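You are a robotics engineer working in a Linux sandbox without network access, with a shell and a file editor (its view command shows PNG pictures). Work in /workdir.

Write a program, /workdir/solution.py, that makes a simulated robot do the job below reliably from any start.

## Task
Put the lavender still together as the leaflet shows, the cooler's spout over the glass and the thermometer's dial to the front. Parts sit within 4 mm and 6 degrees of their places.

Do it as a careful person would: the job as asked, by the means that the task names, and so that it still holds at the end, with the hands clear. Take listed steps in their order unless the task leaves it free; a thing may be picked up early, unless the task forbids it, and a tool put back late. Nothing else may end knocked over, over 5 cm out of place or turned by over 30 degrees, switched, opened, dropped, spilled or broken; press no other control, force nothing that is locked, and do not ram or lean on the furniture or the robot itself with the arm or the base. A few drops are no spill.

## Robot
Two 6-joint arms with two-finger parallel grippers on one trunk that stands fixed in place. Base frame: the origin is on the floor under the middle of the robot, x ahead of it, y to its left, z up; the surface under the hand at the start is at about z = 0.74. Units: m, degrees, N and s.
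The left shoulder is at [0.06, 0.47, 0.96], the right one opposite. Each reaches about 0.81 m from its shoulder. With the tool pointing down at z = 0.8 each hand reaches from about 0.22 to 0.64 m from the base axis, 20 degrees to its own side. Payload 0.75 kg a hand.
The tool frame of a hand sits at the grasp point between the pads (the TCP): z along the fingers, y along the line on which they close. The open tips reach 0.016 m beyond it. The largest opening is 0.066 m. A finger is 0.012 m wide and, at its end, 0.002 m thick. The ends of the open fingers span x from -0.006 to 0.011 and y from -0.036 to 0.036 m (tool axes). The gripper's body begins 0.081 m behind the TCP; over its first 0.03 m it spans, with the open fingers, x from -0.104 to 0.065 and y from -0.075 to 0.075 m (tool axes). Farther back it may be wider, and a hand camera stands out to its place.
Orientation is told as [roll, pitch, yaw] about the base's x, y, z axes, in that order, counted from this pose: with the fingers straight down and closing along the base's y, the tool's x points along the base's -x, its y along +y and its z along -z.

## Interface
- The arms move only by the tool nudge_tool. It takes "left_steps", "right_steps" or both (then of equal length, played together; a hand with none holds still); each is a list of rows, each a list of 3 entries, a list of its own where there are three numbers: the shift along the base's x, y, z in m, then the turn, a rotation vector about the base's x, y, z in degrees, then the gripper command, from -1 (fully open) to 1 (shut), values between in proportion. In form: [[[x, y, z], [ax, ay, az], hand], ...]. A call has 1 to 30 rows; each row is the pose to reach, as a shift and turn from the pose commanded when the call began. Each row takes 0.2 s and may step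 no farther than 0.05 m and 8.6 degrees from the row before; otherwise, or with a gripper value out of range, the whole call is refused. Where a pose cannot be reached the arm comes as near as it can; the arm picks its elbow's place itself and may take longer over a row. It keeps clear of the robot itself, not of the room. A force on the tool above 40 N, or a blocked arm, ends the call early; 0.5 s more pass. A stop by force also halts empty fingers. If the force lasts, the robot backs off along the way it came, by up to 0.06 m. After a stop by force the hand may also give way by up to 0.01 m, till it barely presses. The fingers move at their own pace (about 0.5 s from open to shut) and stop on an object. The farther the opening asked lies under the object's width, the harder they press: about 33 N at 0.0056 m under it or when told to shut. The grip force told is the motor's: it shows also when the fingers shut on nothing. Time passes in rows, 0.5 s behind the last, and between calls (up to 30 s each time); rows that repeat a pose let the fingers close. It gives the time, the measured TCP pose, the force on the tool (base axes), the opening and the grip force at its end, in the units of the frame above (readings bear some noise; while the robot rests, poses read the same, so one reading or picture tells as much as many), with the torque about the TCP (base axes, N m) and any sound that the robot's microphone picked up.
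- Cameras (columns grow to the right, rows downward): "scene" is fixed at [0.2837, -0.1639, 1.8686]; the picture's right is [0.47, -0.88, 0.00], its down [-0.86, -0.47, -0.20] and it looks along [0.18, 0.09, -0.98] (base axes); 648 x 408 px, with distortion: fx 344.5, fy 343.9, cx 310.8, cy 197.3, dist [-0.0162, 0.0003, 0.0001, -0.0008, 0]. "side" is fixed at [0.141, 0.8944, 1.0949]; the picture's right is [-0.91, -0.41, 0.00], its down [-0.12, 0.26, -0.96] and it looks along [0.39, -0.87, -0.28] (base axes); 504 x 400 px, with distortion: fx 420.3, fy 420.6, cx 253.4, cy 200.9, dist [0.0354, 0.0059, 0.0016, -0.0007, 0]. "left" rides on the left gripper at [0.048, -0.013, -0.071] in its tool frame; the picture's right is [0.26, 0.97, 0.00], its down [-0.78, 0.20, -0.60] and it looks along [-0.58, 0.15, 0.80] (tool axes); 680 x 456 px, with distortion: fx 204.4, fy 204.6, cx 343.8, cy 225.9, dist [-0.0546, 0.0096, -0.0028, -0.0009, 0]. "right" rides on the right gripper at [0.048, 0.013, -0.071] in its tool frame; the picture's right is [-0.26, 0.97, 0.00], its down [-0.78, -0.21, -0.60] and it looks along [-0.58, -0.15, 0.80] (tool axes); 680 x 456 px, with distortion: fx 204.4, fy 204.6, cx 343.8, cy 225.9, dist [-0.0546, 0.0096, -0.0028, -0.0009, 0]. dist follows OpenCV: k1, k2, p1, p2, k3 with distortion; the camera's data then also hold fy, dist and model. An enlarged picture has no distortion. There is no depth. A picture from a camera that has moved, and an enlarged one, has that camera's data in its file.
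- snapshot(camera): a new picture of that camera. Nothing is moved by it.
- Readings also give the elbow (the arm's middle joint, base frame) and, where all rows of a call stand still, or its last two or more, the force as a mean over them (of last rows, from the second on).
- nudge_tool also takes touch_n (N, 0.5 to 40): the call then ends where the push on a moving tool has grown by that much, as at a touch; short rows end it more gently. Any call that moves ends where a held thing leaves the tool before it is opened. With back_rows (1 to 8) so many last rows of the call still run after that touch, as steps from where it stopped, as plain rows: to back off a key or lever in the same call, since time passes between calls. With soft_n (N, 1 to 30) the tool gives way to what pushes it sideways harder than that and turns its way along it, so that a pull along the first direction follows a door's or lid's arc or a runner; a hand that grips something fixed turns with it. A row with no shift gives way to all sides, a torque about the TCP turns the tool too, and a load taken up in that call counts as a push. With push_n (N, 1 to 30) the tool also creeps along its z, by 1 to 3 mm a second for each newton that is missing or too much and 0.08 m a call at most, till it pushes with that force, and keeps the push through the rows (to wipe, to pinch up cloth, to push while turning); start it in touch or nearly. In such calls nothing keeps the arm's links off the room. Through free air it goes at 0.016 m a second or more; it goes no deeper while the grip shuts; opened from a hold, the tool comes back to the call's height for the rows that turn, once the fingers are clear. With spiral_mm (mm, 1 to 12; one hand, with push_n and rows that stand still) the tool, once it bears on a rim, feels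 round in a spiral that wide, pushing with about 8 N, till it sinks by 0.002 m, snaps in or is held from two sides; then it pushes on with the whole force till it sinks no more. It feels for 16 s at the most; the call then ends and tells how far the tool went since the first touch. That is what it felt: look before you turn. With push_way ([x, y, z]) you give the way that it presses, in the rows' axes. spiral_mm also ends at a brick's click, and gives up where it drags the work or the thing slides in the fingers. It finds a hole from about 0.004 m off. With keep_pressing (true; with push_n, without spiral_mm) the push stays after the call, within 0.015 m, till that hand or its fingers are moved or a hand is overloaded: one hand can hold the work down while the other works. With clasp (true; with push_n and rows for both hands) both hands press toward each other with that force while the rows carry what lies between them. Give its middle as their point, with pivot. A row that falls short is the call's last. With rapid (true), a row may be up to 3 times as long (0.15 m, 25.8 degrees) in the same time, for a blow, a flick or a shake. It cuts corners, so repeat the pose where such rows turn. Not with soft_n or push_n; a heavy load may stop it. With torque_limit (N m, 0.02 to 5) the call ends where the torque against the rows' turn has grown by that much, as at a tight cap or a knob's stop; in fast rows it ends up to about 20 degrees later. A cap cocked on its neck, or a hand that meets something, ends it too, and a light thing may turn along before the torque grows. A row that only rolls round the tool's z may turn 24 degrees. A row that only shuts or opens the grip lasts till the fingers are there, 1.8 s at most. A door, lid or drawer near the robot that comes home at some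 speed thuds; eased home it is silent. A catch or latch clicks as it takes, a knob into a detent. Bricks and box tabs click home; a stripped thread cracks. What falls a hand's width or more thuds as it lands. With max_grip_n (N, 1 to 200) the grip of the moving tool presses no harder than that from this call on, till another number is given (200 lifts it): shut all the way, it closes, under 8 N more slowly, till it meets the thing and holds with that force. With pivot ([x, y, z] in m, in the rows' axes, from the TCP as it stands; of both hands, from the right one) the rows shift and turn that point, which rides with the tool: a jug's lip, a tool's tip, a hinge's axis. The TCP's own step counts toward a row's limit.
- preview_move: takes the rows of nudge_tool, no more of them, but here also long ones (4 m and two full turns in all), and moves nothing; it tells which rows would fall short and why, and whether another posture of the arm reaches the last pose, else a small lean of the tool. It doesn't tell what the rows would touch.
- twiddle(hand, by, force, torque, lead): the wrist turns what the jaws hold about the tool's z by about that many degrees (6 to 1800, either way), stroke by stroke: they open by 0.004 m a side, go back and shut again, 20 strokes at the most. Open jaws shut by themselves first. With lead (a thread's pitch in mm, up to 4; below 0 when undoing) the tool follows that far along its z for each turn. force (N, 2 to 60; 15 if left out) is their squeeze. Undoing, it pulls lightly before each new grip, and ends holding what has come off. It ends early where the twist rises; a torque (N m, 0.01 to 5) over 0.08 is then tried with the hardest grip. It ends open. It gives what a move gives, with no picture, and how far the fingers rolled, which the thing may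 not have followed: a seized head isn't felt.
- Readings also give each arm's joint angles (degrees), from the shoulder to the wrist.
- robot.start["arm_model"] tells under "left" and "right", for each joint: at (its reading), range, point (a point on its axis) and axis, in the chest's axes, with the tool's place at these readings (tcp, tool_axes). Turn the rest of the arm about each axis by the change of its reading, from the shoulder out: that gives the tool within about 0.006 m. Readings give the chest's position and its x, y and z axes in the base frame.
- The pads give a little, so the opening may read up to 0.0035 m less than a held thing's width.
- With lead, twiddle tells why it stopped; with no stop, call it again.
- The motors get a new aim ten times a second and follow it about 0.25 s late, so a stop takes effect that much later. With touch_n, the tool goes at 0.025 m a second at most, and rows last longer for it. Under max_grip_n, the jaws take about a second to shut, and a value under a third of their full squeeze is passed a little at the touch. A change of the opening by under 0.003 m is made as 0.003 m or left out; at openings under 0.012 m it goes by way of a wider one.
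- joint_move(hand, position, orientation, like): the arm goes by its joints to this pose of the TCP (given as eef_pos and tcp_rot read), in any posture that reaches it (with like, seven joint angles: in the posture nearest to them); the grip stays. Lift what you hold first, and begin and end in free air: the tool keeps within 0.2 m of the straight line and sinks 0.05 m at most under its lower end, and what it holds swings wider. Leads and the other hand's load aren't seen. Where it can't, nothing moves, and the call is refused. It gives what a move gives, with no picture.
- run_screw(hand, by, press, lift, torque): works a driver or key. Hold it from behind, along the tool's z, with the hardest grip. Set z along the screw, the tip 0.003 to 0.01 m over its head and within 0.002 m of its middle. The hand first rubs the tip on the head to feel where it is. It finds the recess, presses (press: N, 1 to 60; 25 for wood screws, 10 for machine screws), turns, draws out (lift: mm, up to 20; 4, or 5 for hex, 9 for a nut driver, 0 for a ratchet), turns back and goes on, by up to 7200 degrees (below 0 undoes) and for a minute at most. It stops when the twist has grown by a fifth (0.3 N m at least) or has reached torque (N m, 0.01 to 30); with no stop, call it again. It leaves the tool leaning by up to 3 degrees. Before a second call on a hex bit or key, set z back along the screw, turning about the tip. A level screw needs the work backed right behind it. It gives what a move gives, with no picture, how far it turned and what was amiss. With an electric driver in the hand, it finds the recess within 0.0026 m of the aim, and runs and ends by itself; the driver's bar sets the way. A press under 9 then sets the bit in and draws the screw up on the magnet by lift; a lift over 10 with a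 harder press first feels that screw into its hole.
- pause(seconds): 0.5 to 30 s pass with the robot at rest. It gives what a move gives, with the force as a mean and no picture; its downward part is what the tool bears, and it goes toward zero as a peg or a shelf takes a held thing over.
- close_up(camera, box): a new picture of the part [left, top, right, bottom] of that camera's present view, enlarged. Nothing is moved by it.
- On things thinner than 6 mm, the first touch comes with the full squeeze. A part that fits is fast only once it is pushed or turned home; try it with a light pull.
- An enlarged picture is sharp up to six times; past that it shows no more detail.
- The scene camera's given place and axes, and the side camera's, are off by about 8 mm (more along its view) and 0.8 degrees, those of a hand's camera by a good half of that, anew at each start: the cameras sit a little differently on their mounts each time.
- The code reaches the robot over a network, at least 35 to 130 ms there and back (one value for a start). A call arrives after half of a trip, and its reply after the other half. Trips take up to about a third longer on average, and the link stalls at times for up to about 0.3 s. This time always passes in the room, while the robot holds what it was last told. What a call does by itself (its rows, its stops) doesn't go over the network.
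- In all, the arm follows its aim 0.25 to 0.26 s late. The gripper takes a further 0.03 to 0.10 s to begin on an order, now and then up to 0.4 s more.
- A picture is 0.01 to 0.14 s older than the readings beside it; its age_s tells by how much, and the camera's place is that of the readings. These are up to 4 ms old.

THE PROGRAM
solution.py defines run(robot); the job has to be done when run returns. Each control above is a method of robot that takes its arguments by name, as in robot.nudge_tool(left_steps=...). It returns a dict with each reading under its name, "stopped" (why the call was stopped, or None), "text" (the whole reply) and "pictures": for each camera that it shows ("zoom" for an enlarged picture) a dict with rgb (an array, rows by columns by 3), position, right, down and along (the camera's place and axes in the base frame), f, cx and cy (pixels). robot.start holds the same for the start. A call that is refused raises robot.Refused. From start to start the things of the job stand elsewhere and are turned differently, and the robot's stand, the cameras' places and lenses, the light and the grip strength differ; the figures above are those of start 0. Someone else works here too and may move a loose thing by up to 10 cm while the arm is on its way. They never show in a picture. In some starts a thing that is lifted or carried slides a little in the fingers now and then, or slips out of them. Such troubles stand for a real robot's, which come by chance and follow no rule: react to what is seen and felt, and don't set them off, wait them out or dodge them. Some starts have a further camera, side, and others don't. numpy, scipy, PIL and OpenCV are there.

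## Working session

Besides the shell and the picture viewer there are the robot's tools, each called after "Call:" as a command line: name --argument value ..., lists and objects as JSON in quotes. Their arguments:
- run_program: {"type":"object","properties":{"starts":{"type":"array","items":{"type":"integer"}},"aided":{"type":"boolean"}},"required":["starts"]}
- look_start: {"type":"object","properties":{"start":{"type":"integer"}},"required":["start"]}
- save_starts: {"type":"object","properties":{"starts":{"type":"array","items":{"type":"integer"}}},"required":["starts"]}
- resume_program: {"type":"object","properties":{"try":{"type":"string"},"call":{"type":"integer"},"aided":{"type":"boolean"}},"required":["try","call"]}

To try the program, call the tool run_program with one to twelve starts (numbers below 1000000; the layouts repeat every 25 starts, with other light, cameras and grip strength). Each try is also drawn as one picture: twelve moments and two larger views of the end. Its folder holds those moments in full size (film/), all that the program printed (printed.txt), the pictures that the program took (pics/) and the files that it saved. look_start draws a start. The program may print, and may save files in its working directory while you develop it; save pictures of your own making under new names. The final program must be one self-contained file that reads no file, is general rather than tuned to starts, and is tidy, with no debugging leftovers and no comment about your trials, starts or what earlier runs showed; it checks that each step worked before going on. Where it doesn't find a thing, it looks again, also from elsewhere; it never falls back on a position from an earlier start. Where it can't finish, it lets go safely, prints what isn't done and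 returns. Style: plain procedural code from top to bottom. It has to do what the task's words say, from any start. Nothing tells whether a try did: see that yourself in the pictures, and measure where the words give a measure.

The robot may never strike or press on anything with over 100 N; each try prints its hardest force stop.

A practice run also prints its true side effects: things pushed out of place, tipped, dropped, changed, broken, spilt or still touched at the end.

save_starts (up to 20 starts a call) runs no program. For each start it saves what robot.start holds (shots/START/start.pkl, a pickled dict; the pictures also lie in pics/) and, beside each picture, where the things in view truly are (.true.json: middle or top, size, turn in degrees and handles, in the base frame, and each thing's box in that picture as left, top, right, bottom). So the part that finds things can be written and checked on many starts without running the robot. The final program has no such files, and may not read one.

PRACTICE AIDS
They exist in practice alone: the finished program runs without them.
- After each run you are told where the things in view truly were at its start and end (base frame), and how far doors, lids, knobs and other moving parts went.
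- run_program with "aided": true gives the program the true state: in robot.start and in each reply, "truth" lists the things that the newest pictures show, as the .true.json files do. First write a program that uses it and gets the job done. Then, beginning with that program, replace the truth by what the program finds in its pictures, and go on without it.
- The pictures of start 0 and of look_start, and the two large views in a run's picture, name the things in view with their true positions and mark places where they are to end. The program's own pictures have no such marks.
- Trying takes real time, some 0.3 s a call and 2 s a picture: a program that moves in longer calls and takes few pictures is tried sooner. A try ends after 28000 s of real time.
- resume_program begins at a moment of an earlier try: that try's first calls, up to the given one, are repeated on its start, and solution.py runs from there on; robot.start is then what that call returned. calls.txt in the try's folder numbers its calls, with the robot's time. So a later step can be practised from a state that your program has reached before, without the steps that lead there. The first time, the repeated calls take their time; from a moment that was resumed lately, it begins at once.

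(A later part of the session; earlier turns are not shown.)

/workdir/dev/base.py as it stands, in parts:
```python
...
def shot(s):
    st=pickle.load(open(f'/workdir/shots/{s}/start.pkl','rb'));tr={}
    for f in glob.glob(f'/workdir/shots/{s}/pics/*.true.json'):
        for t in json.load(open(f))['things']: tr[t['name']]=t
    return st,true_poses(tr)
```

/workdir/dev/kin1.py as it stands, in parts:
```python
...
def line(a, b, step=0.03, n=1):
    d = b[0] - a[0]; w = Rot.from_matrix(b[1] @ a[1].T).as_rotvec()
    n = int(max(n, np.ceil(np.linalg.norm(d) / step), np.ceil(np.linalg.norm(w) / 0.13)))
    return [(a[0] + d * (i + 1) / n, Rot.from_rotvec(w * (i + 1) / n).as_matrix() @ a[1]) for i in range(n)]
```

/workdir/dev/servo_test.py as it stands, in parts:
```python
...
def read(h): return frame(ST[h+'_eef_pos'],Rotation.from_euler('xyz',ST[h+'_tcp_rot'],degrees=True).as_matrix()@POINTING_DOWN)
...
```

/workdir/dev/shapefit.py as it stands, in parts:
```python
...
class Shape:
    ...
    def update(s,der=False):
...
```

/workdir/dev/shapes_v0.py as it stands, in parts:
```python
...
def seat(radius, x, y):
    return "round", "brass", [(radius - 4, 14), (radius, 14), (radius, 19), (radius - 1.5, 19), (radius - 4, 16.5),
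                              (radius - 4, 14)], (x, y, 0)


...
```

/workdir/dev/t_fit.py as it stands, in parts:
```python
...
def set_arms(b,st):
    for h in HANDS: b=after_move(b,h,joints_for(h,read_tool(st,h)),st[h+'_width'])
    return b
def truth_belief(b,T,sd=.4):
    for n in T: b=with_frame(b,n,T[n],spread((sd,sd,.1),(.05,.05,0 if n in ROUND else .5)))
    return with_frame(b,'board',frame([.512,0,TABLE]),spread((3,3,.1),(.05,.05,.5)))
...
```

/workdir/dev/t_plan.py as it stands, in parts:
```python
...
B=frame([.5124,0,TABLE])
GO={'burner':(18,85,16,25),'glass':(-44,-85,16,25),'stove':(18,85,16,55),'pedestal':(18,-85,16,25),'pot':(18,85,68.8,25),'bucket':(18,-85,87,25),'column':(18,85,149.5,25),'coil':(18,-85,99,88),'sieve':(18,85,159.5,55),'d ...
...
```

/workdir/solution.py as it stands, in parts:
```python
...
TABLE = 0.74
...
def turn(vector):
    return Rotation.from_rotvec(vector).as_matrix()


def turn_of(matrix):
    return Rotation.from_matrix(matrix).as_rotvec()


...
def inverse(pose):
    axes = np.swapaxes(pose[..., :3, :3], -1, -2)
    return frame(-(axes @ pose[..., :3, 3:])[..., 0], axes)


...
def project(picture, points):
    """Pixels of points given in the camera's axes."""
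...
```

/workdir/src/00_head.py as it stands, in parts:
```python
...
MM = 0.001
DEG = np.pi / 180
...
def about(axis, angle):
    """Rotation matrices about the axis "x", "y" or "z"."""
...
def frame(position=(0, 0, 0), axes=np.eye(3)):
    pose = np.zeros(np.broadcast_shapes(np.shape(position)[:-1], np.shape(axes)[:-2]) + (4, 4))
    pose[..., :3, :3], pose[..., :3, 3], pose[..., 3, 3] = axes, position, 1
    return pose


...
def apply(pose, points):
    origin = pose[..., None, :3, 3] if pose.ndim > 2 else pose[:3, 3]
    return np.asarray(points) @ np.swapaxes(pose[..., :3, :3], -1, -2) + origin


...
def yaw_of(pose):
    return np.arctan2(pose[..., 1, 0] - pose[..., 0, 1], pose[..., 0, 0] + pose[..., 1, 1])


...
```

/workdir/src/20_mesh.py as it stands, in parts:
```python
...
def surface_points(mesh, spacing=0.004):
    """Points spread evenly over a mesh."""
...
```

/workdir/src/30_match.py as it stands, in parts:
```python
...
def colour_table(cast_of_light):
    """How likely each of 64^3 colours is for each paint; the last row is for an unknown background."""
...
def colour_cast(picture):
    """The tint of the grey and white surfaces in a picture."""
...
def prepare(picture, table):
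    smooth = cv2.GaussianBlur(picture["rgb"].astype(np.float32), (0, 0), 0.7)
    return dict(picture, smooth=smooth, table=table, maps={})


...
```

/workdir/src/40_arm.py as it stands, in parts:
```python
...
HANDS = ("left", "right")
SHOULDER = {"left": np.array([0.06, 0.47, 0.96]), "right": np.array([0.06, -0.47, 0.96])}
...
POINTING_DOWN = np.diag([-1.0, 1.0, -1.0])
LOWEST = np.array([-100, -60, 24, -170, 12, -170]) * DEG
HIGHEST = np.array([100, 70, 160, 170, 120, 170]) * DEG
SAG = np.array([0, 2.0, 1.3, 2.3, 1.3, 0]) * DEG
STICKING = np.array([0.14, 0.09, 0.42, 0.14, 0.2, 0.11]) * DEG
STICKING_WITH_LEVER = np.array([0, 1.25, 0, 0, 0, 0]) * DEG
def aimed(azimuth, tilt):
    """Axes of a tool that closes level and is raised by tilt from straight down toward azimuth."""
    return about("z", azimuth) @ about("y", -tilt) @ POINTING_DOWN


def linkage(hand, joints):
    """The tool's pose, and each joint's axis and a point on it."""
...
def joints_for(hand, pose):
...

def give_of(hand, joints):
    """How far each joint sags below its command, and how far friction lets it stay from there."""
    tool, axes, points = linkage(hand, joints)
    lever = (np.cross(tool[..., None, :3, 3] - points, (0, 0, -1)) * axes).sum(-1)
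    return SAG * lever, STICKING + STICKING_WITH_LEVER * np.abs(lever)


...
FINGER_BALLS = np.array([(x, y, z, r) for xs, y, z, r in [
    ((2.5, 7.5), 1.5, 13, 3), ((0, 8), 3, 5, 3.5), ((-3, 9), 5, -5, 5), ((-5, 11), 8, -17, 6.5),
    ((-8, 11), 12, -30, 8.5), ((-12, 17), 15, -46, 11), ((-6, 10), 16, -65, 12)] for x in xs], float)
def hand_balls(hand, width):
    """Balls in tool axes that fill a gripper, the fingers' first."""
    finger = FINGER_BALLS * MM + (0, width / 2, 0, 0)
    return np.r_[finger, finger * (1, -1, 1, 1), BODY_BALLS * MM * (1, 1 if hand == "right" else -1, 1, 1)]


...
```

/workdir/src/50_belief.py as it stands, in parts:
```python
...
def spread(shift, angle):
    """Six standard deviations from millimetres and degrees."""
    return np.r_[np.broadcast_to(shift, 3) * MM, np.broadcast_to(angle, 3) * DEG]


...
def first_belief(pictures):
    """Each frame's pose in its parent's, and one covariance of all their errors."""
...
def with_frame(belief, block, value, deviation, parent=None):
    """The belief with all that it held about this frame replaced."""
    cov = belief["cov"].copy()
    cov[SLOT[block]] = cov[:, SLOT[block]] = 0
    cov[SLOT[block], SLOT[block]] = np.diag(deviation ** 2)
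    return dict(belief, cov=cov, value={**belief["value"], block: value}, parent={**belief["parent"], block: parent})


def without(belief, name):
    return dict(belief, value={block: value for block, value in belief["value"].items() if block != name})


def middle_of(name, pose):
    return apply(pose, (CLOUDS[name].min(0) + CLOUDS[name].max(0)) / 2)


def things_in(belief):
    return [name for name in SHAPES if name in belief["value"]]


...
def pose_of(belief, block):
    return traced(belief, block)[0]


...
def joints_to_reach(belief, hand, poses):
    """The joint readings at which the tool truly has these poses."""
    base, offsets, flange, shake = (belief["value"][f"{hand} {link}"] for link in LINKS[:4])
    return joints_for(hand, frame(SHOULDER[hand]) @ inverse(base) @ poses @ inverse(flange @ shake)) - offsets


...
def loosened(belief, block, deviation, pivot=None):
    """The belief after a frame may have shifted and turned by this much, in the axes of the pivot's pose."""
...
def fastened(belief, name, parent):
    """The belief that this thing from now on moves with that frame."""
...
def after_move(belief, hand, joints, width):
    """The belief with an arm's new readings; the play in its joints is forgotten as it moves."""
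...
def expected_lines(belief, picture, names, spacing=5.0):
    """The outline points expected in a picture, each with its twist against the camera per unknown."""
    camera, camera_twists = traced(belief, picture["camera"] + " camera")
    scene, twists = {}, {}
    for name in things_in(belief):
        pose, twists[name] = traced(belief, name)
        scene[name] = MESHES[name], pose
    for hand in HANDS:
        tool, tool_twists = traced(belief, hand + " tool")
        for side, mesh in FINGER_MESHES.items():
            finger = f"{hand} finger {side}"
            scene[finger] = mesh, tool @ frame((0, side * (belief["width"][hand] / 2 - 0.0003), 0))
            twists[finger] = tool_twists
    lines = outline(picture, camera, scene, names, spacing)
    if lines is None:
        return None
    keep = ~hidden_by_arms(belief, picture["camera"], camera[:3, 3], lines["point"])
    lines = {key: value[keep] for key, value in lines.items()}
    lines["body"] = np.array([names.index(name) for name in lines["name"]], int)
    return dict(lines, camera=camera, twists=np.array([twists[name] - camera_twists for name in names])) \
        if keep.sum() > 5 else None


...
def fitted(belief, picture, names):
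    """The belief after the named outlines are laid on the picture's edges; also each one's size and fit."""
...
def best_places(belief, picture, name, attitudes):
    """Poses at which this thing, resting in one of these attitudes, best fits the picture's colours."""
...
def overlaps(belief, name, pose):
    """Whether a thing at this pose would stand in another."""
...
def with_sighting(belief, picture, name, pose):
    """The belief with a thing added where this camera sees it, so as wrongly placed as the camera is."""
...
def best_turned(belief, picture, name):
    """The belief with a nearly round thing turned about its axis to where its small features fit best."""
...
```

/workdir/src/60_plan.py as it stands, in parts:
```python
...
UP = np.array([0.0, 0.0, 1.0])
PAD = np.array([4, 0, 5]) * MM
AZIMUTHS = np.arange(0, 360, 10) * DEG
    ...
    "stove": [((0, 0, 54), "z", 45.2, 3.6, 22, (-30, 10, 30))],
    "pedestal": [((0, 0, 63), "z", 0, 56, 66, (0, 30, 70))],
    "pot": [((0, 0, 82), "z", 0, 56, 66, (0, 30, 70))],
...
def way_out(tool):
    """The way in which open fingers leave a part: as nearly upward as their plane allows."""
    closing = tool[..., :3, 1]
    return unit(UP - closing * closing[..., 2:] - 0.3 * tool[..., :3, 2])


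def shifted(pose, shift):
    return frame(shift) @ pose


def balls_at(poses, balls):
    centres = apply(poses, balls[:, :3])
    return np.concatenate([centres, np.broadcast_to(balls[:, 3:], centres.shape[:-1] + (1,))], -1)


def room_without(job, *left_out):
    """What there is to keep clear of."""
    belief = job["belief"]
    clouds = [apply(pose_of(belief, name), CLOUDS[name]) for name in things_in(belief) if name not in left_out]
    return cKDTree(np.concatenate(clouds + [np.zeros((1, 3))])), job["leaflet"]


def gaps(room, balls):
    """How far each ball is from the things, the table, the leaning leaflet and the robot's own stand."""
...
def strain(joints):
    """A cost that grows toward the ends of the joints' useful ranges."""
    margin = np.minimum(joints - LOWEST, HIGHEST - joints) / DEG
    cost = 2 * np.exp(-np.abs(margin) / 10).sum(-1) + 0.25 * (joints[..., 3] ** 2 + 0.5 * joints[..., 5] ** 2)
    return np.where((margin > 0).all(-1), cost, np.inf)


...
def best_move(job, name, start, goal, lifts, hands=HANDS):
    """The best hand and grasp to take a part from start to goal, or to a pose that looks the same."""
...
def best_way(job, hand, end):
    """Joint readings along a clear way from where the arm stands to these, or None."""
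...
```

```bash
cd /workdir && cat > dev/t_dial.py <<'E'
exec(open('dev/t_plan.py').read().split("for s in [")[0])
f=lambda a,h='right':'az%4d t%3d r%3d q%s'%(np.arctan2(a[1,2],a[0,2])/DEG,np.arccos(-a[2,2])/DEG,np.arcsin(a[2,1])/DEG,np.round(joints_to_reach(job['belief'],h,a)/DEG).astype(int))
FP=surface_points(FINGER_MESHES[1],.006)
az,ti,ro=(g.ravel()*DEG for g in np.meshgrid(np.arange(-40,91,5),np.arange(20,91,5),np.arange(-180,180,15)))
AX=aimed(az,ti)@about('z',ro)
for s in [int(a) for a in sys.argv[1:]]:
  st,T=shot(s);out=[]
  for late in (0,1):
    b=set_arms(truth_belief(first_belief(st['pictures']),T),st)
    job={'belief':b,'leaflet':.7,'held':{h:None for h in HANDS}}
    for n,(x,y,z,l) in GO.items():
        if n!='dial' and (late or n not in ('pipe',)): job['belief']=with_frame(job['belief'],n,B@frame(np.array([x,y,z])*MM),np.zeros(6)) if late else without(job['belief'],n)
    room=room_without(job,'dial');c=apply(T['dial'],[0,0,.0608])
    G=frame(c-AX@np.array([.005,0,.009]),AX);cl=AX[:,:,1]@T['dial'][:3,:3];al=np.arccos(abs(cl[:,0]))/DEG
    k=strain(joints_to_reach(job['belief'],'right',G));k=np.maximum(k,strain(joints_to_reach(job['belief'],'right',shifted(G,UP*.03))))
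    for nm,ok in (('rim',al>84),('obl',al>55),('face',al<30)):
        I=np.flatnonzero(ok&(k<3.5)&(abs(cl[:,2])<.75))
        if not len(I): out.append('%s: -'%nm);continue
        w=.0318*np.sin(al[I]*DEG)+.012*np.cos(al[I]*DEG)+.008
        body=gaps(room,balls_at(G[I],hand_balls('right',0)[2*len(FINGER_BALLS):])).min(1)
        I,w=I[body>.008],w[body>.008]
        if not len(I): out.append('%s: body'%nm);continue
        P=FP+(w/2)[:,None,None]*np.array([0,1,0]);P=np.concatenate([P,P*(1,-1,1)],1)
        gp=room[0].query(P@AX[I].transpose(0,2,1)+G[I,None,:3,3],distance_upper_bound=.03)[0].min(1)
        j=np.argmax(np.minimum(gp,.012)-.001*k[I]);out.append('%s: %.0f'%(nm,gp[j]/MM)+(' a%d %s'%(al[I[j]],f(G[I[j]])) if late else ''))
  print(s,T['dial'][:2,3],int(yaw_of(T['dial'])/DEG),' | '.join(out),flush=True)
E
(python3 dev/t_dial.py 0 1 2 3 4 5 6 7 8 9 10 11 12 > /tmp/a.txt & python3 dev/t_dial.py 13 14 15 16 17 18 19 20 21 22 23 24 > /tmp/b.txt; wait); cat /tmp/a.txt /tmp/b.txt
```

```text
0 [ 0.69 -0.24] -8 rim: 7 | obl: 9 | face: 7 | rim: 7 a84 az -20 t 65 r 13 q[ 33  60  65 -88  46 -79] | obl: 9 a59 az -14 t 35 r-16 q[ 27  59  49 -31  48 -92] | face: 8 a21 az  25 t 25 r-21 q[ 20  60  44   3  52 -67]
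1 [ 0.77 -0.21] -22 rim: - | obl: body | face: - | rim: - | obl: 0 a57 az  19 t 54 r 12 q[20 69 37  0 18 14] | face: -
2 [ 0.72 -0.24] -9 rim: 6 | obl: 8 | face: 5 | rim: 6 a86 az -19 t 59 r 12 q[ 31  64  53 -74  44 -96] | obl: 8 a59 az -20 t 45 r-20 q[ 28  66  40 -44  50 -80] | face: 6 a29 az  14 t 29 r-28 q[ 20  65  36  -3  50 -68]
3 [ 0.71 -0.18] 29 rim: 6 | obl: 9 | face: - | rim: 6 a87 az   5 t 45 r-20 q[ 29  61  49 -33  32  16] | obl: 9 a56 az  20 t 35 r-16 q[  25   63   41   -4   41 -143] | face: -
4 [ 0.67 -0.19] 24 rim: 6 | obl: 9 | face: 10 | rim: 6 a89 az   0 t 40 r-18 q[ 31  55  58 -35  36  24] | obl: 9 a57 az  14 t 35 r-16 q[  28   53   61  -14   32 -128] | face: 9 a28 az -14 t 29 r 14 q[ 31  66  33 -24  62  84]
5 [ 0.68 -0.12] 3 rim: 7 | obl: 7 | face: 2 | rim: 1 a88 az  40 t 45 r 29 q[26 60 51 22 26 15] | obl: 5 a57 az  20 t 35 r 29 q[31 66 34 -9 45 75] | face: 3 a29 az  35 t 35 r-29 q[ 29  66  35   5  44 -69]
6 [ 0.72 -0.13] -13 rim: 2 | obl: 2 | face: body | rim: 1 a88 az  14 t 54 r 35 q[ 31  66  45 -41  20  94] | obl: 2 a72 az  14 t 50 r 11 q[ 31  68  37 -26  28  48] | face: 1 a27 az  44 t 54 r 24 q[22 67 43 49 25 90]
7 [ 0.67 -0.14] -5 rim: 7 | obl: 8 | face: 6 | rim: 1 a89 az  20 t 35 r 16 q[30 61 45 -9 40 46] | obl: 5 a60 az  14 t 35 r 29 q[ 31  61  45 -14  41  84] | face: 7 a27 az  40 t 29 r-25 q[ 27  65  34   8  51 -76]
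8 [ 0.73 -0.13] 5 rim: 1 | obl: 2 | face: - | rim: 1 a86 az  29 t 54 r 35 q[25 68 40 12 18 31] | obl: 2 a72 az  25 t 54 r 45 q[27 68 40 -5 17 66] | face: -
9 [ 0.7 -0.1] -20 rim: 1 | obl: 1 | face: body | rim: 1 a88 az  29 t 50 r 41 q[30 66 42  0 22 59] | obl: 1 a81 az  35 t 50 r 47 q[28 66 41 13 23 59] | face: 1 a25 az  44 t 54 r 24 q[26 66 45 48 22 93]
10 [ 0.69 -0.12] -4 rim: 4 | obl: 6 | face: 1 | rim: 1 a88 az  20 t 45 r 20 q[ 31  63  46 -16  28  52] | obl: 3 a62 az  14 t 40 r 33 q[ 31  67  35 -16  40  85] | face: 1 a27 az  44 t 45 r-20 q[ 25  64  43  27  33 -67]
11 [ 0.67 -0.2 ] 25 rim: 7 | obl: 10 | face: 11 | rim: 7 a87 az   0 t 40 r-18 q[ 30  56  57 -33  36  22] | obl: 10 a55 az  14 t 35 r-16 q[  26   54   59  -12   33 -130] | face: 11 a28 az -25 t 40 r  9 q[ 34  68  33 -38  62  87]
12 [ 0.65 -0.16] 1 rim: 6 | obl: 9 | face: 9 | rim: 1 a85 az  10 t 29 r  7 q[ 31  57  51 -15  45  44] | obl: 4 a55 az  29 t 35 r 33 q[27 52 62  3 30 70] | face: 9 a27 az  19 t 19 r 20 q[ 29  64  34  -3  62 100]
13 [ 0.68 -0.12] 14 rim: 7 | obl: 8 | face: body | rim: 1 a87 az  35 t 45 r 20 q[28 59 52 13 24 13] | obl: 6 a58 az  20 t 35 r 23 q[31 67 33 -9 46 60] | face: 1 a29 az  54 t 40 r-27 q[ 24  67  35  27  46 -89]
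14 [ 0.64 -0.24] 9 rim: 7 | obl: 10 | face: 12 | rim: 7 a85 az -20 t 40 r-18 q[ 31  51  67 -46  44  49] | obl: 10 a55 az   0 t 29 r-14 q[  26   48   70  -21   37 -110] | face: 12 a29 az -25 t 19 r  9 q[ 26  59  45 -17  65  87]
15 [ 0.71 -0.14] 1 rim: 3 | obl: 5 | face: body | rim: 2 a87 az  44 t 59 r 48 q[ 21  64  51  73  22 -24] | obl: 4 a67 az  10 t 45 r 29 q[ 30  69  34 -24  37  79] | face: 1 a29 az  54 t 54 r 12 q[19 69 39 55 36 93]
16 [ 0.69 -0.22] -4 rim: 7 | obl: 8 | face: 7 | rim: 7 a88 az -25 t 45 r 20 q[  32   67   38  -46   56 -133] | obl: 9 a55 az -14 t 35 r 16 q[ 28  66  35 -28  56  84] | face: 7 a25 az  20 t 25 r 24 q[ 21  65  33  -1  57 107]
17 [ 0.66 -0.11] 7 rim: 7 | obl: 9 | face: 6 | rim: 1 a87 az  54 t 45 r 37 q[24 60 52 40 34  3] | obl: 2 a55 az  50 t 40 r 39 q[26 60 49 26 36 49] | face: 6 a29 az  29 t 29 r 28 q[ 31  64  37   0  49 106]
18 [ 0.7  -0.18] 31 rim: 6 | obl: 9 | face: 8 | rim: 6 a86 az   5 t 45 r-20 q[ 30  59  53 -35  31  19] | obl: 9 a55 az  20 t 35 r-16 q[  26   61   46   -5   39 -141] | face: 6 a29 az  19 t 29 r 28 q[25 67 31 -3 52 81]
19 [ 0.68 -0.16] 29 rim: 7 | obl: 9 | face: 8 | rim: 6 a86 az   0 t 35 r-16 q[ 32  65  37 -23  50  12] | obl: 9 a55 az   5 t 45 r 10 q[ 32  57  56 -39  30  69] | face: 6 a29 az  19 t 29 r 28 q[27 63 38 -5 49 84]
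20 [ 0.68 -0.18] 21 rim: 7 | obl: 9 | face: 8 | rim: 7 a86 az  -5 t 45 r-20 q[ 33  59  53 -44  38  36] | obl: 9 a55 az  10 t 35 r 16 q[ 28  59  49 -16  40  57] | face: 8 a25 az  25 t 25 r 25 q[25 67 30  0 58 90]
21 [ 0.74 -0.16] -13 rim: 2 | obl: 2 | face: body | rim: 2 a86 az   5 t 65 r-39 q[ 31  69  45 -83  23 -41] | obl: 2 a86 az   5 t 65 r-39 q[ 31  69  45 -83  23 -41] | face: 0 a28 az  44 t 65 r 13 q[17 70 44 82 25 71]
22 [ 0.74 -0.14] 19 rim: 2 | obl: 5 | face: - | rim: 2 a89 az  19 t 54 r  0 q[ 27  69  38 -18  19  22] | obl: 5 a69 az  14 t 54 r 24 q[ 28  70  37 -30  22  66] | face: -
23 [ 0.68 -0.22] 11 rim: 8 | obl: 10 | face: 10 | rim: 8 a89 az -10 t 50 r-22 q[ 31  54  65 -62  35  56] | obl: 10 a55 az -14 t 50 r 11 q[ 31  56  62 -60  40 102] | face: 10 a21 az  19 t 19 r-20 q[ 22  64  33  -1  62 -87]
24 [ 0.74 -0.24] -20 rim: 2 | obl: 4 | face: 1 | rim: 2 a87 az -10 t 59 r-12 q[ 27  64  53 -76  33 -70] | obl: 4 a68 az -10 t 45 r-30 q[ 26  67  37 -37  43 -79] | face: 3 a29 az  14 t 35 r-29 q[ 19  69  29  -3  47 -54]
```

```bash
cd /workdir
cat > src/70_move.py <<'E'


# ---------------------------------------------------------------- moving the arms

FULL_OPENING = 0.066


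class Mishap(Exception):
    """A step did not go as planned."""


def take_in(job, reply):
    for hand in HANDS:
        axes = Rotation.from_euler("xyz", reply[hand + "_tcp_rot"], degrees=True).as_matrix() @ POINTING_DOWN
        joints = joints_for(hand, frame(reply[hand + "_eef_pos"], axes))
        job["belief"] = after_move(job["belief"], hand, joints, reply[hand + "_width"])


def resting_command(job, hand, joints):
    """The command under which the soft joints rest at these readings, and the friction's reach around it."""
    sag, band = give_of(hand, joints, job["load"][hand])
    return joints - sag + job["trim"][hand], band


def jump(job, hand, joints):
    """Goes by the robot's own joint move, which also sets the pose that later rows count from."""
    job["command"][hand] = resting_command(job, hand, joints)[0]
    tool = linkage(hand, job["command"][hand])[0]
    angles = Rotation.from_matrix(tool[:3, :3] @ POINTING_DOWN).as_euler("xyz", degrees=True)
    take_in(job, job["robot"].joint_move(hand=hand, position=tool[:3, 3].tolist(), orientation=angles.tolist(),
                                         like=np.insert(joints / DEG, 2, 0).tolist()))


def stride(hand, joints):
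    """The length of each step between joint values, a turn counting as the way of a point 0.3 m out."""
    tools = linkage(hand, joints)[0]
    turns = turn_of(tools[1:, :3, :3] @ tools[:-1, :3, :3].transpose(0, 2, 1))
    return np.maximum(np.linalg.norm(np.diff(tools[:, :3, 3], axis=0), axis=1), 0.3 * np.linalg.norm(turns, axis=1))


def play(job, hand, commands, **options):
    """Sends joint commands as rows, with more rows between where a step would be too long."""
    commands = np.r_[[job["command"][hand]], commands]
    rows = np.concatenate([np.linspace(commands[k], commands[k + 1], 2 + int(length / 0.04))[1:]
                           for k, length in enumerate(stride(hand, commands))])
    grip = 1 - 2 * job["opening"][hand] / FULL_OPENING
    for batch in np.array_split(rows, -(-len(rows) // 30)):
        start = linkage(hand, job["command"][hand])[0]
        steps = [[(tool[:3, 3] - start[:3, 3]).tolist(), (turn_of(tool[:3, :3] @ start[:3, :3].T) / DEG).tolist(), grip]
                 for tool in linkage(hand, batch)[0]]
        reply = job["robot"].nudge_tool(**{hand + "_steps": steps}, **options)
        job["command"][hand] = batch[-1]
        take_in(job, reply)
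        if reply["stopped"]:
            jump(job, hand, job["belief"]["joints"][hand])
            raise Mishap(f"the {hand} arm was stopped: {reply['stopped']}")


def follow(job, hand, way, pace):
    """Goes along joint readings, easing in and out, and leads each joint by its friction."""
    lengths = np.r_[0, np.cumsum(stride(hand, way) + 1e-9)]
    marks = lengths[-1] * (0.5 - 0.5 * np.cos(np.linspace(0, np.pi, 3 + int(1.57 * lengths[-1] / pace))))
    joints = np.stack([np.interp(marks, lengths, column) for column in way.T], 1)
    heading = np.tanh((joints - joints[np.maximum(np.arange(len(joints)) - 3, 0)]) / (0.15 * DEG))
    resting, band = resting_command(job, hand, joints)
    leading = resting + 0.9 * band * heading
    play(job, hand, np.r_[leading[1:], leading[-1:], resting[-1:]])


def glide(job, hand, goal, pace=0.008):
    """Moves the tool along a straight line."""
    start, parts = pose_of(job["belief"], hand + " tool"), np.linspace(0, 1, 9)[:, None]
    axes = turn(parts * turn_of(goal[:3, :3] @ start[:3, :3].T)) @ start[:3, :3]
    way = joints_to_reach(job["belief"], hand, frame(start[:3, 3] + parts * (goal[:3, 3] - start[:3, 3]), axes))
    if (np.maximum(LOWEST - way, way - HIGHEST) > 8 * DEG).any() or np.abs(np.diff(way, axis=0)).max() > 30 * DEG:
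        raise Mishap(f"the {hand} arm cannot go straight there")
    follow(job, hand, way, pace)


def travel(job, hand, joints):
    """Goes by a clear way to these joint readings."""
    way = best_way(job, hand, joints)
    if way is None:
        raise Mishap(f"the {hand} arm has no clear way")
    follow(job, hand, way, 0.03 if job["held"][hand] else 0.038)


def miss_of(job, hand, goal, points):
    """How far these points of the tool are from where they should be: sideways, and too high."""
    miss = apply(pose_of(job["belief"], hand + " tool"), points) - apply(goal, points)
    return np.linalg.norm(miss[:, :2], axis=1).max(), miss[np.abs(miss[:, 2]).argmax(), 2]


def settle(job, hand, goal, points, sideways, upright, tries=6):
    """Coaxes the sticking joints till these points of the tool are in place; tells whether they are."""
    for attempt in range(tries + 1):
        aside, above = miss_of(job, hand, goal, points)
        there = aside < sideways * (1 + 0.1 * attempt) and abs(above) < upright * (1 + 0.1 * attempt)
        if there or attempt == tries:
            return there
        target = joints_to_reach(job["belief"], hand, goal)
        error = target - job["belief"]["joints"][hand]
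        job["trim"][hand] = np.clip(job["trim"][hand] + 0.3 * error, -1.5 * DEG, 1.5 * DEG)
        resting, band = resting_command(job, hand, target)
        push = resting + np.clip(4.5 * error, -0.85 * band, 0.85 * band)
        play(job, hand, [push, push, resting])


def set_opening(job, hand, opening, **options):
    job["opening"][hand] = opening
    play(job, hand, [job["command"][hand]] * 5, **options)


def parked_joints(hand):
    """Over the robot's own stand, out of the scene camera's view of the table."""
    inward = -1 if hand == "left" else 1
    return joints_for(hand, frame(SHOULDER[hand] + (0.02, 0.29 * inward, 0.05), aimed(86 * DEG * inward, 0)))


def park(job, hand):
    if np.abs(job["belief"]["joints"][hand] - parked_joints(hand)).max() > 5 * DEG:
        travel(job, hand, parked_joints(hand))
E
python3 - <<'E'
s=open('/workdir/src/40_arm.py').read()
s=s.replace('def give_of(hand, joints):','def give_of(hand, joints, load):').replace('return SAG * lever,','return (SAG + load * SAG_PER_NEWTON) * lever,')
s=s.replace('STICKING = np','SAG_PER_NEWTON = np.array([0, 0.3, 0.3, 2.0, 1.5, 2.0]) * DEG\nSTICKING = np')
open('/workdir/src/40_arm.py','w').write(s)
E
cat > src/80_job.py <<'E'


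# ---------------------------------------------------------------- looking

GOOD_FIT = 0.45
SEARCH_ORDER = ["board", "rest", "pot", "bucket", "dome", "stove", "pedestal", "coil", "column", "burner", "sieve",
                "glass"]


def picture_of(job, camera, around=None):
    """A new picture; an enlarged one of the given points, where they are in view."""
    picture = None
    if around is not None:
        lens = job["lenses"][camera]
        local = apply(inverse(pose_of(job["belief"], camera + " camera")), around)
        pixels, size = project(lens, local), np.array(lens["rgb"].shape[1::-1])
        half = max(*(np.ptp(pixels, axis=0) / size / 2 * 1.15), 1 / 12) * size
        low = np.clip((pixels.min(0) + pixels.max(0)) / 2 - half, 0, np.maximum(size - 2 * half, 0))
        if half[0] < 0.45 * size[0] and local[:, 2].min() > 0.02:
            box = np.r_[low, low + 2 * half].astype(int).tolist()
            picture = job["robot"].close_up(camera=camera, box=box)["pictures"]["zoom"]
    picture = picture or job["robot"].snapshot(camera=camera)["pictures"][camera]
    if camera not in job["colours"]:
        job["colours"][camera] = colour_table(colour_cast(job["lenses"][camera]))
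    return prepare(dict(picture, camera=camera), job["colours"][camera])


def surroundings(pose, name, margin):
    points = apply(pose, CLOUDS[name][::10])
    return np.r_[points - (margin, 0, 0), points + (margin, 0, 0), points - (0, margin, 0), points + (0, margin, 0)]


def overview(job):
    corners = [(x, y, TABLE) for x in WORK_AREA[:, 0] for y in WORK_AREA[:, 1]]
    return picture_of(job, "scene", np.array(corners))


def fit_of(fits, names):
    """How well the named things fit a picture, taken together."""
    counts, qualities = np.array([fits.get(name, (0, 0)) for name in names]).T
    return counts @ qualities / (counts.sum() + 2)


def with_riders(belief):
    """The belief with the pipe and the thermometer on the pipe rest."""
    belief = with_frame(belief, "pipe", frame(), spread((0.7, 0.7, 0.2), 0.3), "rest")
    return with_frame(belief, "dial", frame((0, 0.046, 0)), spread((0.5, 0.5, 0.2), (0.5, 0.5, 4)), "rest")


def find(job, name, picture):
    """Searches a picture for a thing and checks the likeliest places closely; tells whether it was found."""
    attitudes = [frame()]
    if name in ("board", "rest"):
        centred = frame(-middle_of(name, np.eye(4)) * (1, 1, 0))
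        attitudes = frame(axes=about("z", AZIMUTHS)) @ centred
    belief, names, guesses = without(job["belief"], name), [name], []
    for score, pose in best_places(belief, picture, name, attitudes):
        if len(guesses) < 4 and not overlaps(belief, name, pose) \
                and all(np.abs(pose - guess[1]).max() > 0.025 for guess in guesses):
            trial = with_sighting(belief, picture, name, pose)
            if name == "rest":
                trial, names = with_riders(trial), ["rest", "pipe", "dial"]
            trial, fits = fitted(trial, picture, names)
            guesses.append((score + fit_of(fits, names), pose, trial))
    for _, _, trial in sorted(guesses, key=lambda guess: -guess[0])[:2]:
        close = picture_of(job, picture["camera"], surroundings(pose_of(trial, name), name, 0.03))
        trial, fits = fitted(loosened(trial, name, spread((1.5, 1.5, 0), 0)), close, names)
        if name in ("pot", "bucket", "stove", "coil"):
            trial = loosened(best_turned(trial, close, name), name, spread(0, (0, 0, 4)))
            trial, fits = fitted(trial, close, names)
        if fit_of(fits, names) > GOOD_FIT:
            job["belief"] = trial
            return True
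    return False


def survey(job):
    picture = overview(job)
    for name in SEARCH_ORDER:
        if not find(job, name, picture):
            raise Mishap(f"the {name} was not found")
    clouds = [apply(pose_of(job["belief"], name), CLOUDS[name]) for name in things_in(job["belief"])]
    job["leaflet"] = max([0.7] + [cloud[:, 0].max() + 0.02 for cloud in clouds if cloud[:, 1].mean() > 0.1])


def look(job, camera, around=None):
    """Learns from a new picture; gives the picture and how each thing in it fits."""
    picture = picture_of(job, camera, around)
    held = [name for name in job["held"].values() if name]
    standing = [name for name in things_in(job["belief"]) if name not in held]
    belief, fits = fitted(job["belief"], picture, standing)
    poor = [name for name, (count, quality) in fits.items() if quality < 0.3]
    if poor:
        belief = fitted(job["belief"], picture, [name for name in standing if name not in poor])[0]
    for name in held:
        trial, fit = fitted(belief, picture, [name])
        fits.update(fit)
        if fit_of(fit, [name]) > 0.3:
            belief = trial
    job["belief"] = belief
    return picture, fits


def get_to_know(job, hand):
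    """Looks at the table from a few sides, to learn how this arm and its camera differ from their readings."""
    side = 1 if hand == "left" else -1
    for number, (x, y, z, azimuth, tilt) in enumerate([
            (0.4, 0.12, 1.05, -25, 5), (0.4, 0.32, 1.0, 10, 15), (0.52, 0.25, 1.0, -70, 25), (0.45, 0.1, 0.97, -10, 20)]):
        job["opening"][hand] = (0.066, 0.02, 0.04, 0.066)[number]
        travel(job, hand, joints_for(hand, frame((x, side * y, z), aimed(side * azimuth * DEG, tilt * DEG))))
        picture = picture_of(job, hand)
        job["belief"] = fitted(job["belief"], picture, [f"{hand} finger {side}" for side in FINGER_MESHES])[0]
        job["belief"], fits = fitted(job["belief"], picture, things_in(job["belief"]))


# ---------------------------------------------------------------- taking and placing

# Each part in the leaflet's order: what it stands on, where on that (mm), the lift from which it goes in,
# the lift at which it is clear of everything, and its weight (N).
STEPS = {
    "burner": ("board", (18, 85, 15.6), 9, 25, 0),
    "glass": ("board", (-44, -85, 15.6), 9, 25, 0),
    "stove": ("board", (18, 85, 15.6), 9, 58, 0),
    "pedestal": ("board", (18, -85, 15.6), 9, 25, 0),
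    "pot": ("stove", (0, 0, 52.8), 8, 25, 0),
    "bucket": ("pedestal", (0, 0, 71), 8, 25, 0),
    "column": ("pot", (0, 0, 80.7), 11, 25, 0),
    "coil": ("bucket", (0, 0, 11), 10, 90, 0),
    "sieve": ("column", (0, 0, 10), 43, 56, 0),
    "dome": ("column", (0, 0, 42.8), 11, 42, 0),
    "pipe": ("dome", (0, 0, -14.6), 14, 28, 0),
    "dial": ("pipe", (0, 0, 93.6), 23, 36, 0),
}
BACK = 0.05


def seat_of(job, name):
    """Where a part belongs, going by where the part under it stands."""
    support, place = STEPS[name][:2]
    board = pose_of(job["belief"], "board")
    if support == "board":
        return board @ frame(np.array(place) * MM)
    if name == "pipe":
        head = apply(pose_of(job["belief"], "dome"), (0, 0, 0.0857))
        tail = apply(pose_of(job["belief"], "coil"), (0, 0, 0.105))
        axes = about("z", np.arctan2(tail[0] - head[0], head[1] - tail[1]))
        return frame((*(head + tail)[:2] / 2, head[2]), axes) @ frame((0, 0.085, -0.1003))
    return frame(apply(pose_of(job["belief"], support), np.array(place) * MM), board[:3, :3])


def feet_of(name):
    """The points of a part that have to find their seat."""
    return np.array({"pipe": [(0, 0, 92), (0, -170, 18)], "dial": [(0, 0, 20)]}.get(name, [(0, 0, 0)])) * MM


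def take(job, name, move):
    hand, grasp, (_, _, _, width, opening, _) = move["hand"], move["grasp"], move["grip"]
    park(job, HANDS[hand == "left"])
    job["opening"][hand] = opening * MM
    tool = pose_of(job["belief"], name) @ grasp
    travel(job, hand, joints_to_reach(job["belief"], hand, shifted(tool, way_out(tool) * BACK)))
    for back in (0.028, 0, 0):
        job["belief"] = loosened(job["belief"], name, spread((0.5, 0.5, 0), (0, 0, 0.5)))
        fits = look(job, hand)[1]
        if fit_of(fits, [name]) < 0.35:
            raise Mishap(f"the {name} is not where it was")
        tool = pose_of(job["belief"], name) @ grasp
        goal = shifted(tool, way_out(tool) * back)
        if np.linalg.norm(goal[:3, 3] - pose_of(job["belief"], hand + " tool")[:3, 3]) > 0.006:
            glide(job, hand, goal)
        settle(job, hand, goal, [PAD], 0.0015 if back else 0.001, 0.004 if back else 0.0012)
    set_opening(job, hand, 0)
    if not -0.005 < job["belief"]["width"][hand] - width * MM < 0.004:
        raise Mishap(f"the fingers did not close on the {name}")
    belief = fastened(job["belief"], name, hand + " tool")
    pads = pose_of(belief, hand + " tool") @ frame(PAD)
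    job["belief"], job["held"][hand] = loosened(belief, name, spread(1.5, 2), pads), name
    job["load"][hand] = STEPS[name][4]
    glide(job, hand, shifted(pose_of(job["belief"], hand + " tool"), UP * 0.035))
    look(job, hand)


def tool_for(job, name, hand, goal):
    """The tool's pose that brings the held part to the goal; a round part may be turned any way."""
    return goal @ inverse(job["belief"]["value"][name])


def put(job, name, move):
    hand = move["hand"]
    _, _, entry, hover, _ = STEPS[name]
    turned = inverse(seat_of(job, name)) @ move["goal"]
    turned = frame(axes=about("z", yaw_of(turned)))

    def goal_at(lift):
        return shifted(tool_for(job, name, hand, seat_of(job, name) @ turned), UP * lift * MM)

    travel(job, hand, joints_to_reach(job["belief"], hand, goal_at(hover + 10)))
    for lift in (hover, entry, entry):
        pads = pose_of(job["belief"], hand + " tool") @ frame(PAD)
        job["belief"] = loosened(job["belief"], name, spread((1, 0.3, 1), (0.7, 2, 0.7)) * (1 if lift == hover else 0.3), pads)
        look(job, hand)
        feet = apply(job["belief"]["value"][name], feet_of(name))
        if abs(miss_of(job, hand, goal_at(lift), feet)[1]) > 0.005:
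            glide(job, hand, goal_at(lift))
        settle(job, hand, goal_at(lift), feet, 0.002 if lift == hover else 0.0007, 0.004 if lift == hover else 0.0015)
    for lift in np.linspace(entry, -1.5, 2 + entry // 20)[1:]:
        glide(job, hand, goal_at(lift), 0.004)
        miss_of(job, hand, goal_at(0), feet)
    settle(job, hand, goal_at(-1), feet, 0.002, 0.0015, 2)
    look(job, hand)
    job["belief"] = loosened(fastened(job["belief"], name, None), name, spread(1, 1))
    job["held"][hand], job["load"][hand] = None, 0
    set_opening(job, hand, move["grip"][4] * MM)
    job["trim"][hand] = np.zeros(6)
    tool = pose_of(job["belief"], hand + " tool")
    glide(job, hand, shifted(tool, way_out(tool) * BACK))
    look(job, hand)


def install(job, name):
    move = best_move(job, name, pose_of(job["belief"], name), seat_of(job, name), (0.035, (STEPS[name][3] + 10) * MM))
    if not np.isfinite(move["cost"]):
        raise Mishap(f"there is no way to grasp the {name}")
    take(job, name, move)
    put(job, name, move)
E
cat > src/90_run.py <<'E'


def run(robot):
    lenses = robot.start["pictures"]
    job = {"robot": robot, "lenses": lenses, "colours": {}, "belief": first_belief(lenses), "leaflet": 0.7,
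           "command": {}, "trim": dict.fromkeys(HANDS, np.zeros(6)), "load": dict.fromkeys(HANDS, 0),
           "opening": dict.fromkeys(HANDS, FULL_OPENING), "held": dict.fromkeys(HANDS)}
    take_in(job, robot.start)
    for hand in HANDS:
        jump(job, hand, parked_joints(hand))
    try:
        survey(job)
        for hand in HANDS[::-1]:
            get_to_know(job, hand)
            park(job, hand)
        for name in STEPS:
            install(job, name)
    except Mishap as mishap:
        print("Not finished:", mishap)
E
cat > dev/hooks.py <<'E'


# ======== dev hooks
import time as _time, pickle as _pickle
np.set_printoptions(suppress=True, precision=1, linewidth=200)
_TN={'spirit burner':'burner','stove ring':'stove','still pot':'pot','still column':'column','lavender sieve':'sieve','onion dome':'dome','catch glass':'glass','cooler pedestal':'pedestal','cooler bucket':'bucket','cooling coil':'coil','swan neck pipe':'pipe','dial thermometer':'dial'}
_D={'calls':0,'pics':0,'truth':{},'looks':[],'job':None,'t0':_time.time(),'servo':[],'reply':None}
class _Robot:
    def __init__(s,r): s._r=r;s.start=r.start
    def __getattr__(s,k):
        f=getattr(s._r,k)
        def g(**a):
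            r=f(**a);_D['calls']+=1
            if r.get('pictures'): _D['pics']+=1
            elif 't' in r: _D['reply']=r
            for t in r.get('truth') or []: _D['truth'][_TN.get(t['name'],t['name'])]=dict(t,call=_D['calls'])
            if r.get('stopped'): print('   STOPPED',k,r['stopped'],'|',r['text'][:300])
            return r
        return g
def _wrap(name,after=None,before=None):
    f=globals()[name]
    def g(*a,**k):
        s=before(*a,**k) if before else None
        r=f(*a,**k)
        if after: after(r,s,*a,**k)
        return r
    globals()[name]=g
def _head(tag):
    def b(job,*a,**k):
        _D['job']=job
        print('[%d %.0fs] %s'%(_D['calls'],_time.time()-_D['t0'],tag),*[x for x in a if isinstance(x,str)],flush=True)
        for x in a:
            if isinstance(x,dict) and 'grasp' in x:
                n=a[0];f=lambda t:'az%d t%d r%d'%(np.arctan2(t[1,2],t[0,2])/DEG,np.arccos(-t[2,2])/DEG,np.arcsin(t[2,1])/DEG)
                if tag=='take': print('   plan',x['hand'],'%.1f'%x['cost'],f(pose_of(job['belief'],n)@x['grasp']),'->',f(x['goal']@x['grasp']))
                _D['name']=n
    return b
def _vs_truth(job,n):
    t=_D['truth'].get(n);p=pose_of(job['belief'],n)
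    s='%s at %s tilt %.1f yaw %.0f'%(n,(p[:3,3]-(0,0,TABLE))/MM,np.arccos(min(1,p[2,2]))/DEG,yaw_of(p)/DEG)
    if t and t['call']==_D['calls']:
        c=apply(p,np.array({'bucket':(-10.5,0,42.5),'pipe':(0,-85,80),'dial':(0,0,48)}.get(n,(0,0,CLOUDS[n][:,2].max()/2/MM)))*MM)
        s+=' | est-true %s foot %.0f tilt %s yaw %s'%((c-t['centre'])/MM,(t['foot_top_z'][0]-TABLE)/MM,t['tilt'],t['yaw']+90)
    return s
def _look_b(job,camera,*a,**k): return job['belief']
def _look_a(r,b0,job,camera,*a,**k):
    P,fits=r;n=_D.get('name');b=job['belief']
    s='   look%d %s '%(_D['pics'],camera)+' '.join('%s%d:%d'%(m[:3],v[0],v[1]*100) for m,v in fits.items())
    if camera in HANDS: s+=' | tool %s'%((pose_of(b,camera+' tool')-pose_of(b0,camera+' tool'))[:3,3]/MM)
    if n in b['value']:
        if n in job['held'].values():
            d=b['value'][n]@inverse(b0['value'][n]);s+=' inhand %s %s'%((apply(d,PAD)-PAD)/MM,turn_of(d[:3,:3])/DEG)
        s+='\n       '+_vs_truth(job,n)
    print(s,flush=True)
    _D['looks'].append((_D['pics'],{k:v for k,v in P.items() if k not in('rgb','smooth','table','maps')},dict(b0,cov=b0['cov'].astype('f')),dict(b,cov=None),dict(job['held']),n,dict(_D['truth'])))
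def _settle_b(job,hand,goal,points,*a,**k): return _D['calls'],miss_of(job,hand,goal,points)
def _settle_a(r,s,job,hand,goal,points,*a,**k):
    m=miss_of(job,hand,goal,points)
    print('   settle %d: %.1f,%.1f -> %.1f,%.1f'%(_D['calls']-s[0],s[1][0]/MM,s[1][1]/MM,m[0]/MM,m[1]/MM),'' if r else 'FAIL','trim',np.round(job['trim'][hand]/DEG,2).tolist())
def _glide_a(r,s,job,hand,goal,*a,**k):
    print('   glide miss',(pose_of(job['belief'],hand+' tool')-goal)[:3,3]/MM,'F',_D['reply'][hand+'_contact_force'])
def _play_a(r,s,job,hand,commands,**k):
    _D['servo'].append((hand,job['held'][hand],np.array(commands)[-4:],job['belief']['joints'][hand],_D['reply'][hand+'_contact_force'],_D['calls']))
def _open_a(r,s,job,hand,o,**k): print('   opening %.1f -> %.1f force %s'%(o/MM,job['belief']['width'][hand]/MM,_D['reply'][hand+'_gripper_force']))
def _find_a(r,s,job,n,*a,**k): print('   find',n,r,_vs_truth(job,n) if r else '')
for _n in ('survey','get_to_know','take','put'): _wrap(_n,before=_head(_n))
_wrap('look',_look_a,_look_b);_wrap('settle',_settle_a,_settle_b);_wrap('glide',_glide_a);_wrap('set_opening',_open_a);_wrap('play',_play_a);_wrap('find',_find_a)
_run=run
def run(robot):
    try: _run(_Robot(robot))
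    except Exception:
        import traceback;print(traceback.format_exc())
    print('END',_D['calls'],'calls',_D['pics'],'pics %.0fs'%(_time.time()-_D['t0']))
    _pickle.dump({'looks':_D['looks'],'servo':_D['servo'],'tints':{c:colour_cast(p) for c,p in robot.start['pictures'].items()}},open('log.pkl','wb'))
E
cat > build.sh <<'E'
#!/bin/bash
# build.sh [final] : concatenates src into solution.py (with dev hooks unless final)
cd /workdir
if [ "$1" = final ]; then cat src/*.py > solution.py; else cat src/*.py dev/hooks.py $@ > solution.py; fi
python3 -m py_compile solution.py && wc -l solution.py
E
chmod +x build.sh; echo "for _k in list(STEPS)[2:]: del STEPS[_k]" > /tmp/lim.py; ./build.sh /tmp/lim.py
```

```text
1455 solution.py
```

Call:
run_program --starts '[0]' --aided true

```text
start 0: the program ran to its end; ended at 170 s after 93 calls; force stops 0; side effects: none; picture: runs/014_start0/film.png
truly, at the start (base frame, m): spirit burner middle [0.653, 0.38, 0.761], turned -104.0 degrees; stove ring middle [0.402, 0.441, 0.769], turned -100.0 degrees; still pot middle [0.421, 0.23, 0.784], turned 3.0 degrees; still column middle [0.548, 0.336, 0.765], turned -92.0 degrees; lavender sieve middle [0.439, -0.481, 0.771], turned -122.0 degrees; onion dome middle [0.619, 0.237, 0.783], turned -111.0 degrees; catch glass middle [0.573, -0.422, 0.766], turned -92.0 degrees; cooler pedestal middle [0.454, -0.355, 0.777], turned -90.0 degrees; cooler bucket middle [0.485, -0.253, 0.782], turned -93.0 degrees; cooling coil middle [0.375, -0.304, 0.792], turned -88.0 degrees; swan neck pipe middle [0.668, -0.373, 0.821], turned -98.0 degrees; dial thermometer middle [0.687, -0.243, 0.788], turned -98.0 degrees
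truly, at the end (base frame, m): spirit burner middle [0.531, 0.084, 0.777], turned -123.0 degrees; stove ring middle [0.402, 0.441, 0.769], turned -100.0 degrees; still pot middle [0.421, 0.23, 0.784], turned 3.0 degrees; still column middle [0.548, 0.336, 0.765], turned -92.0 degrees; lavender sieve middle [0.439, -0.481, 0.771], turned -122.0 degrees; onion dome middle [0.619, 0.237, 0.783], turned -111.0 degrees; catch glass middle [0.468, -0.084, 0.782], turned -82.0 degrees; cooler pedestal middle [0.454, -0.355, 0.777], turned -90.0 degrees; cooler bucket middle [0.485, -0.253, 0.782], turned -93.0 degrees; cooling coil middle [0.375, -0.304, 0.792], turned -88.0 degrees; swan neck pipe middle [0.668, -0.373, 0.821], turned -98.0 degrees; dial thermometer middle [0.687, -0.243, 0.788], turned -98.0 degrees; pipe rest middle [0.67, -0.355, 0.79], turned -98.0 degrees
575.  -420.8    0.1] tilt 0.0 yaw 0 | est-true [2.  1.2 0. ] foot 0 tilt 0 yaw -2.0
   glide miss [-1.   0.  -0.2] F [-1.9, -1.8, -0.6]
   settle 1: 1.0,-0.2 -> 0.7,0.0  trim [-0.01, 0.05, -0.12, 0.12, -0.03, -0.24]
   look33 right res79:82 gla179:84 buc22:80 pip137:85 dia35:60 | tool [ 0.2 -0.1  0.1]
       glass at [ 575.2 -420.7    0.1] tilt 0.0 yaw 0 | est-true [2.2 1.3 0. ] foot 0 tilt 0 yaw -2.0
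   settle 0: 0.6,0.1 -> 0.6,0.1  trim [-0.01, 0.05, -0.12, 0.12, -0.03, -0.24]
   opening 0.0 -> 43.0 force 32.4
   glide miss [ 0.9 -0.  -3.9] F [3.5, -1.3, -3.5]
   look34 right res43:84 buc94:76 pip94:85 gla179:85 | tool [-0.   0.2 -0.3] inhand [-0.2  0.2 -0.2] [ 0.1 -0.3 -0. ]
       glass at [ 576.1 -420.3   31.1] tilt 0.0 yaw -0 | est-true [2.1 1.7 0.1] foot 31 tilt 0 yaw -2.0
[74 106s] put glass
   look35 right boa230:78 res54:86 buc106:83 dom2:18 gla180:79 | tool [-0.3 -0.   0.2] inhand [ 0.1 -0.  -0.1] [-0.1  0.   0. ]
       glass at [469.3 -83.7  50.9] tilt 0.2 yaw 10 | est-true [1.4 1.4 0.8] foot 50 tilt 0 yaw 8.0
   glide miss [-0.5 -0.4 -0.4] F [-3.9, -2.5, -2.1]
   settle 0: 0.6,-0.4 -> 0.6,-0.4  trim [-0.01, 0.05, -0.12, 0.12, -0.03, -0.24]
   look36 right boa229:79 res43:85 buc93:80 dom3:16 gla180:76 | tool [ 0.1 -0.  -0. ] inhand [ 0. -0. -0.] [ 0. -0.  0.]
       glass at [469.1 -83.8  40.2] tilt 0.0 yaw 10 | est-true [1.1 2.2 1.2] foot 39 tilt 0 yaw 8.0
   glide miss [-1.3 -0.4 -1.7] F [-6.4, -4.7, -1.7]
   settle 6: 1.6,-1.7 -> 0.6,0.2  trim [-0.05, -0.18, -0.13, 0.0, -0.1, -0.06]
   look37 right boa245:78 res16:86 buc66:78 dom4:14 gla179:77 | tool [-0.1 -0.1 -0.1] inhand [ 0.   0.  -0.1] [ 0. -0. -0.]
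       glass at [469.5 -83.   24.8] tilt 0.1 yaw 10 | est-true [1.5 2.  0.8] foot 24 tilt 0 yaw 8.0
   settle 0: 0.3,0.2 -> 0.3,0.2  trim [-0.05, -0.18, -0.13, 0.0, -0.1, -0.06]
   glide miss [0.5 0.6 2.8] F [1.5, 0.9, -1.2]
   settle 2: 1.3,2.3 -> 0.9,2.2 FAIL trim [-0.06, 0.0, -0.22, 0.03, 0.04, -0.06]
   look38 right boa240:82 res4:85 bur1:8 buc41:77 dom3:39 gla164:79 | tool [ 0.1 -0.1  0. ] inhand [ 0.  0. -0.] [-0.   0.2  0. ]
       glass at [468.9 -82.7  16.8] tilt 0.2 yaw 10 | est-true [1.  1.2 0.8] foot 16 tilt 0 yaw 8.0
   opening 64.0 -> 63.8 force 0.1
   glide miss [-1.1 -0.4 -3. ] F [4.5, 3.9, -2.1]
   look39 right boa276:78 res68:86 bur15:55 gla123:79 buc108:82 dom39:69 dia13:28 | tool [-0.1  0.   0.3]
       glass at [468.6 -83.   17. ] tilt 0.4 yaw 10 | est-true [0.6 1.2 0.9] foot 16 tilt 0 yaw 8.0
END 93 calls 39 pics 128s
```

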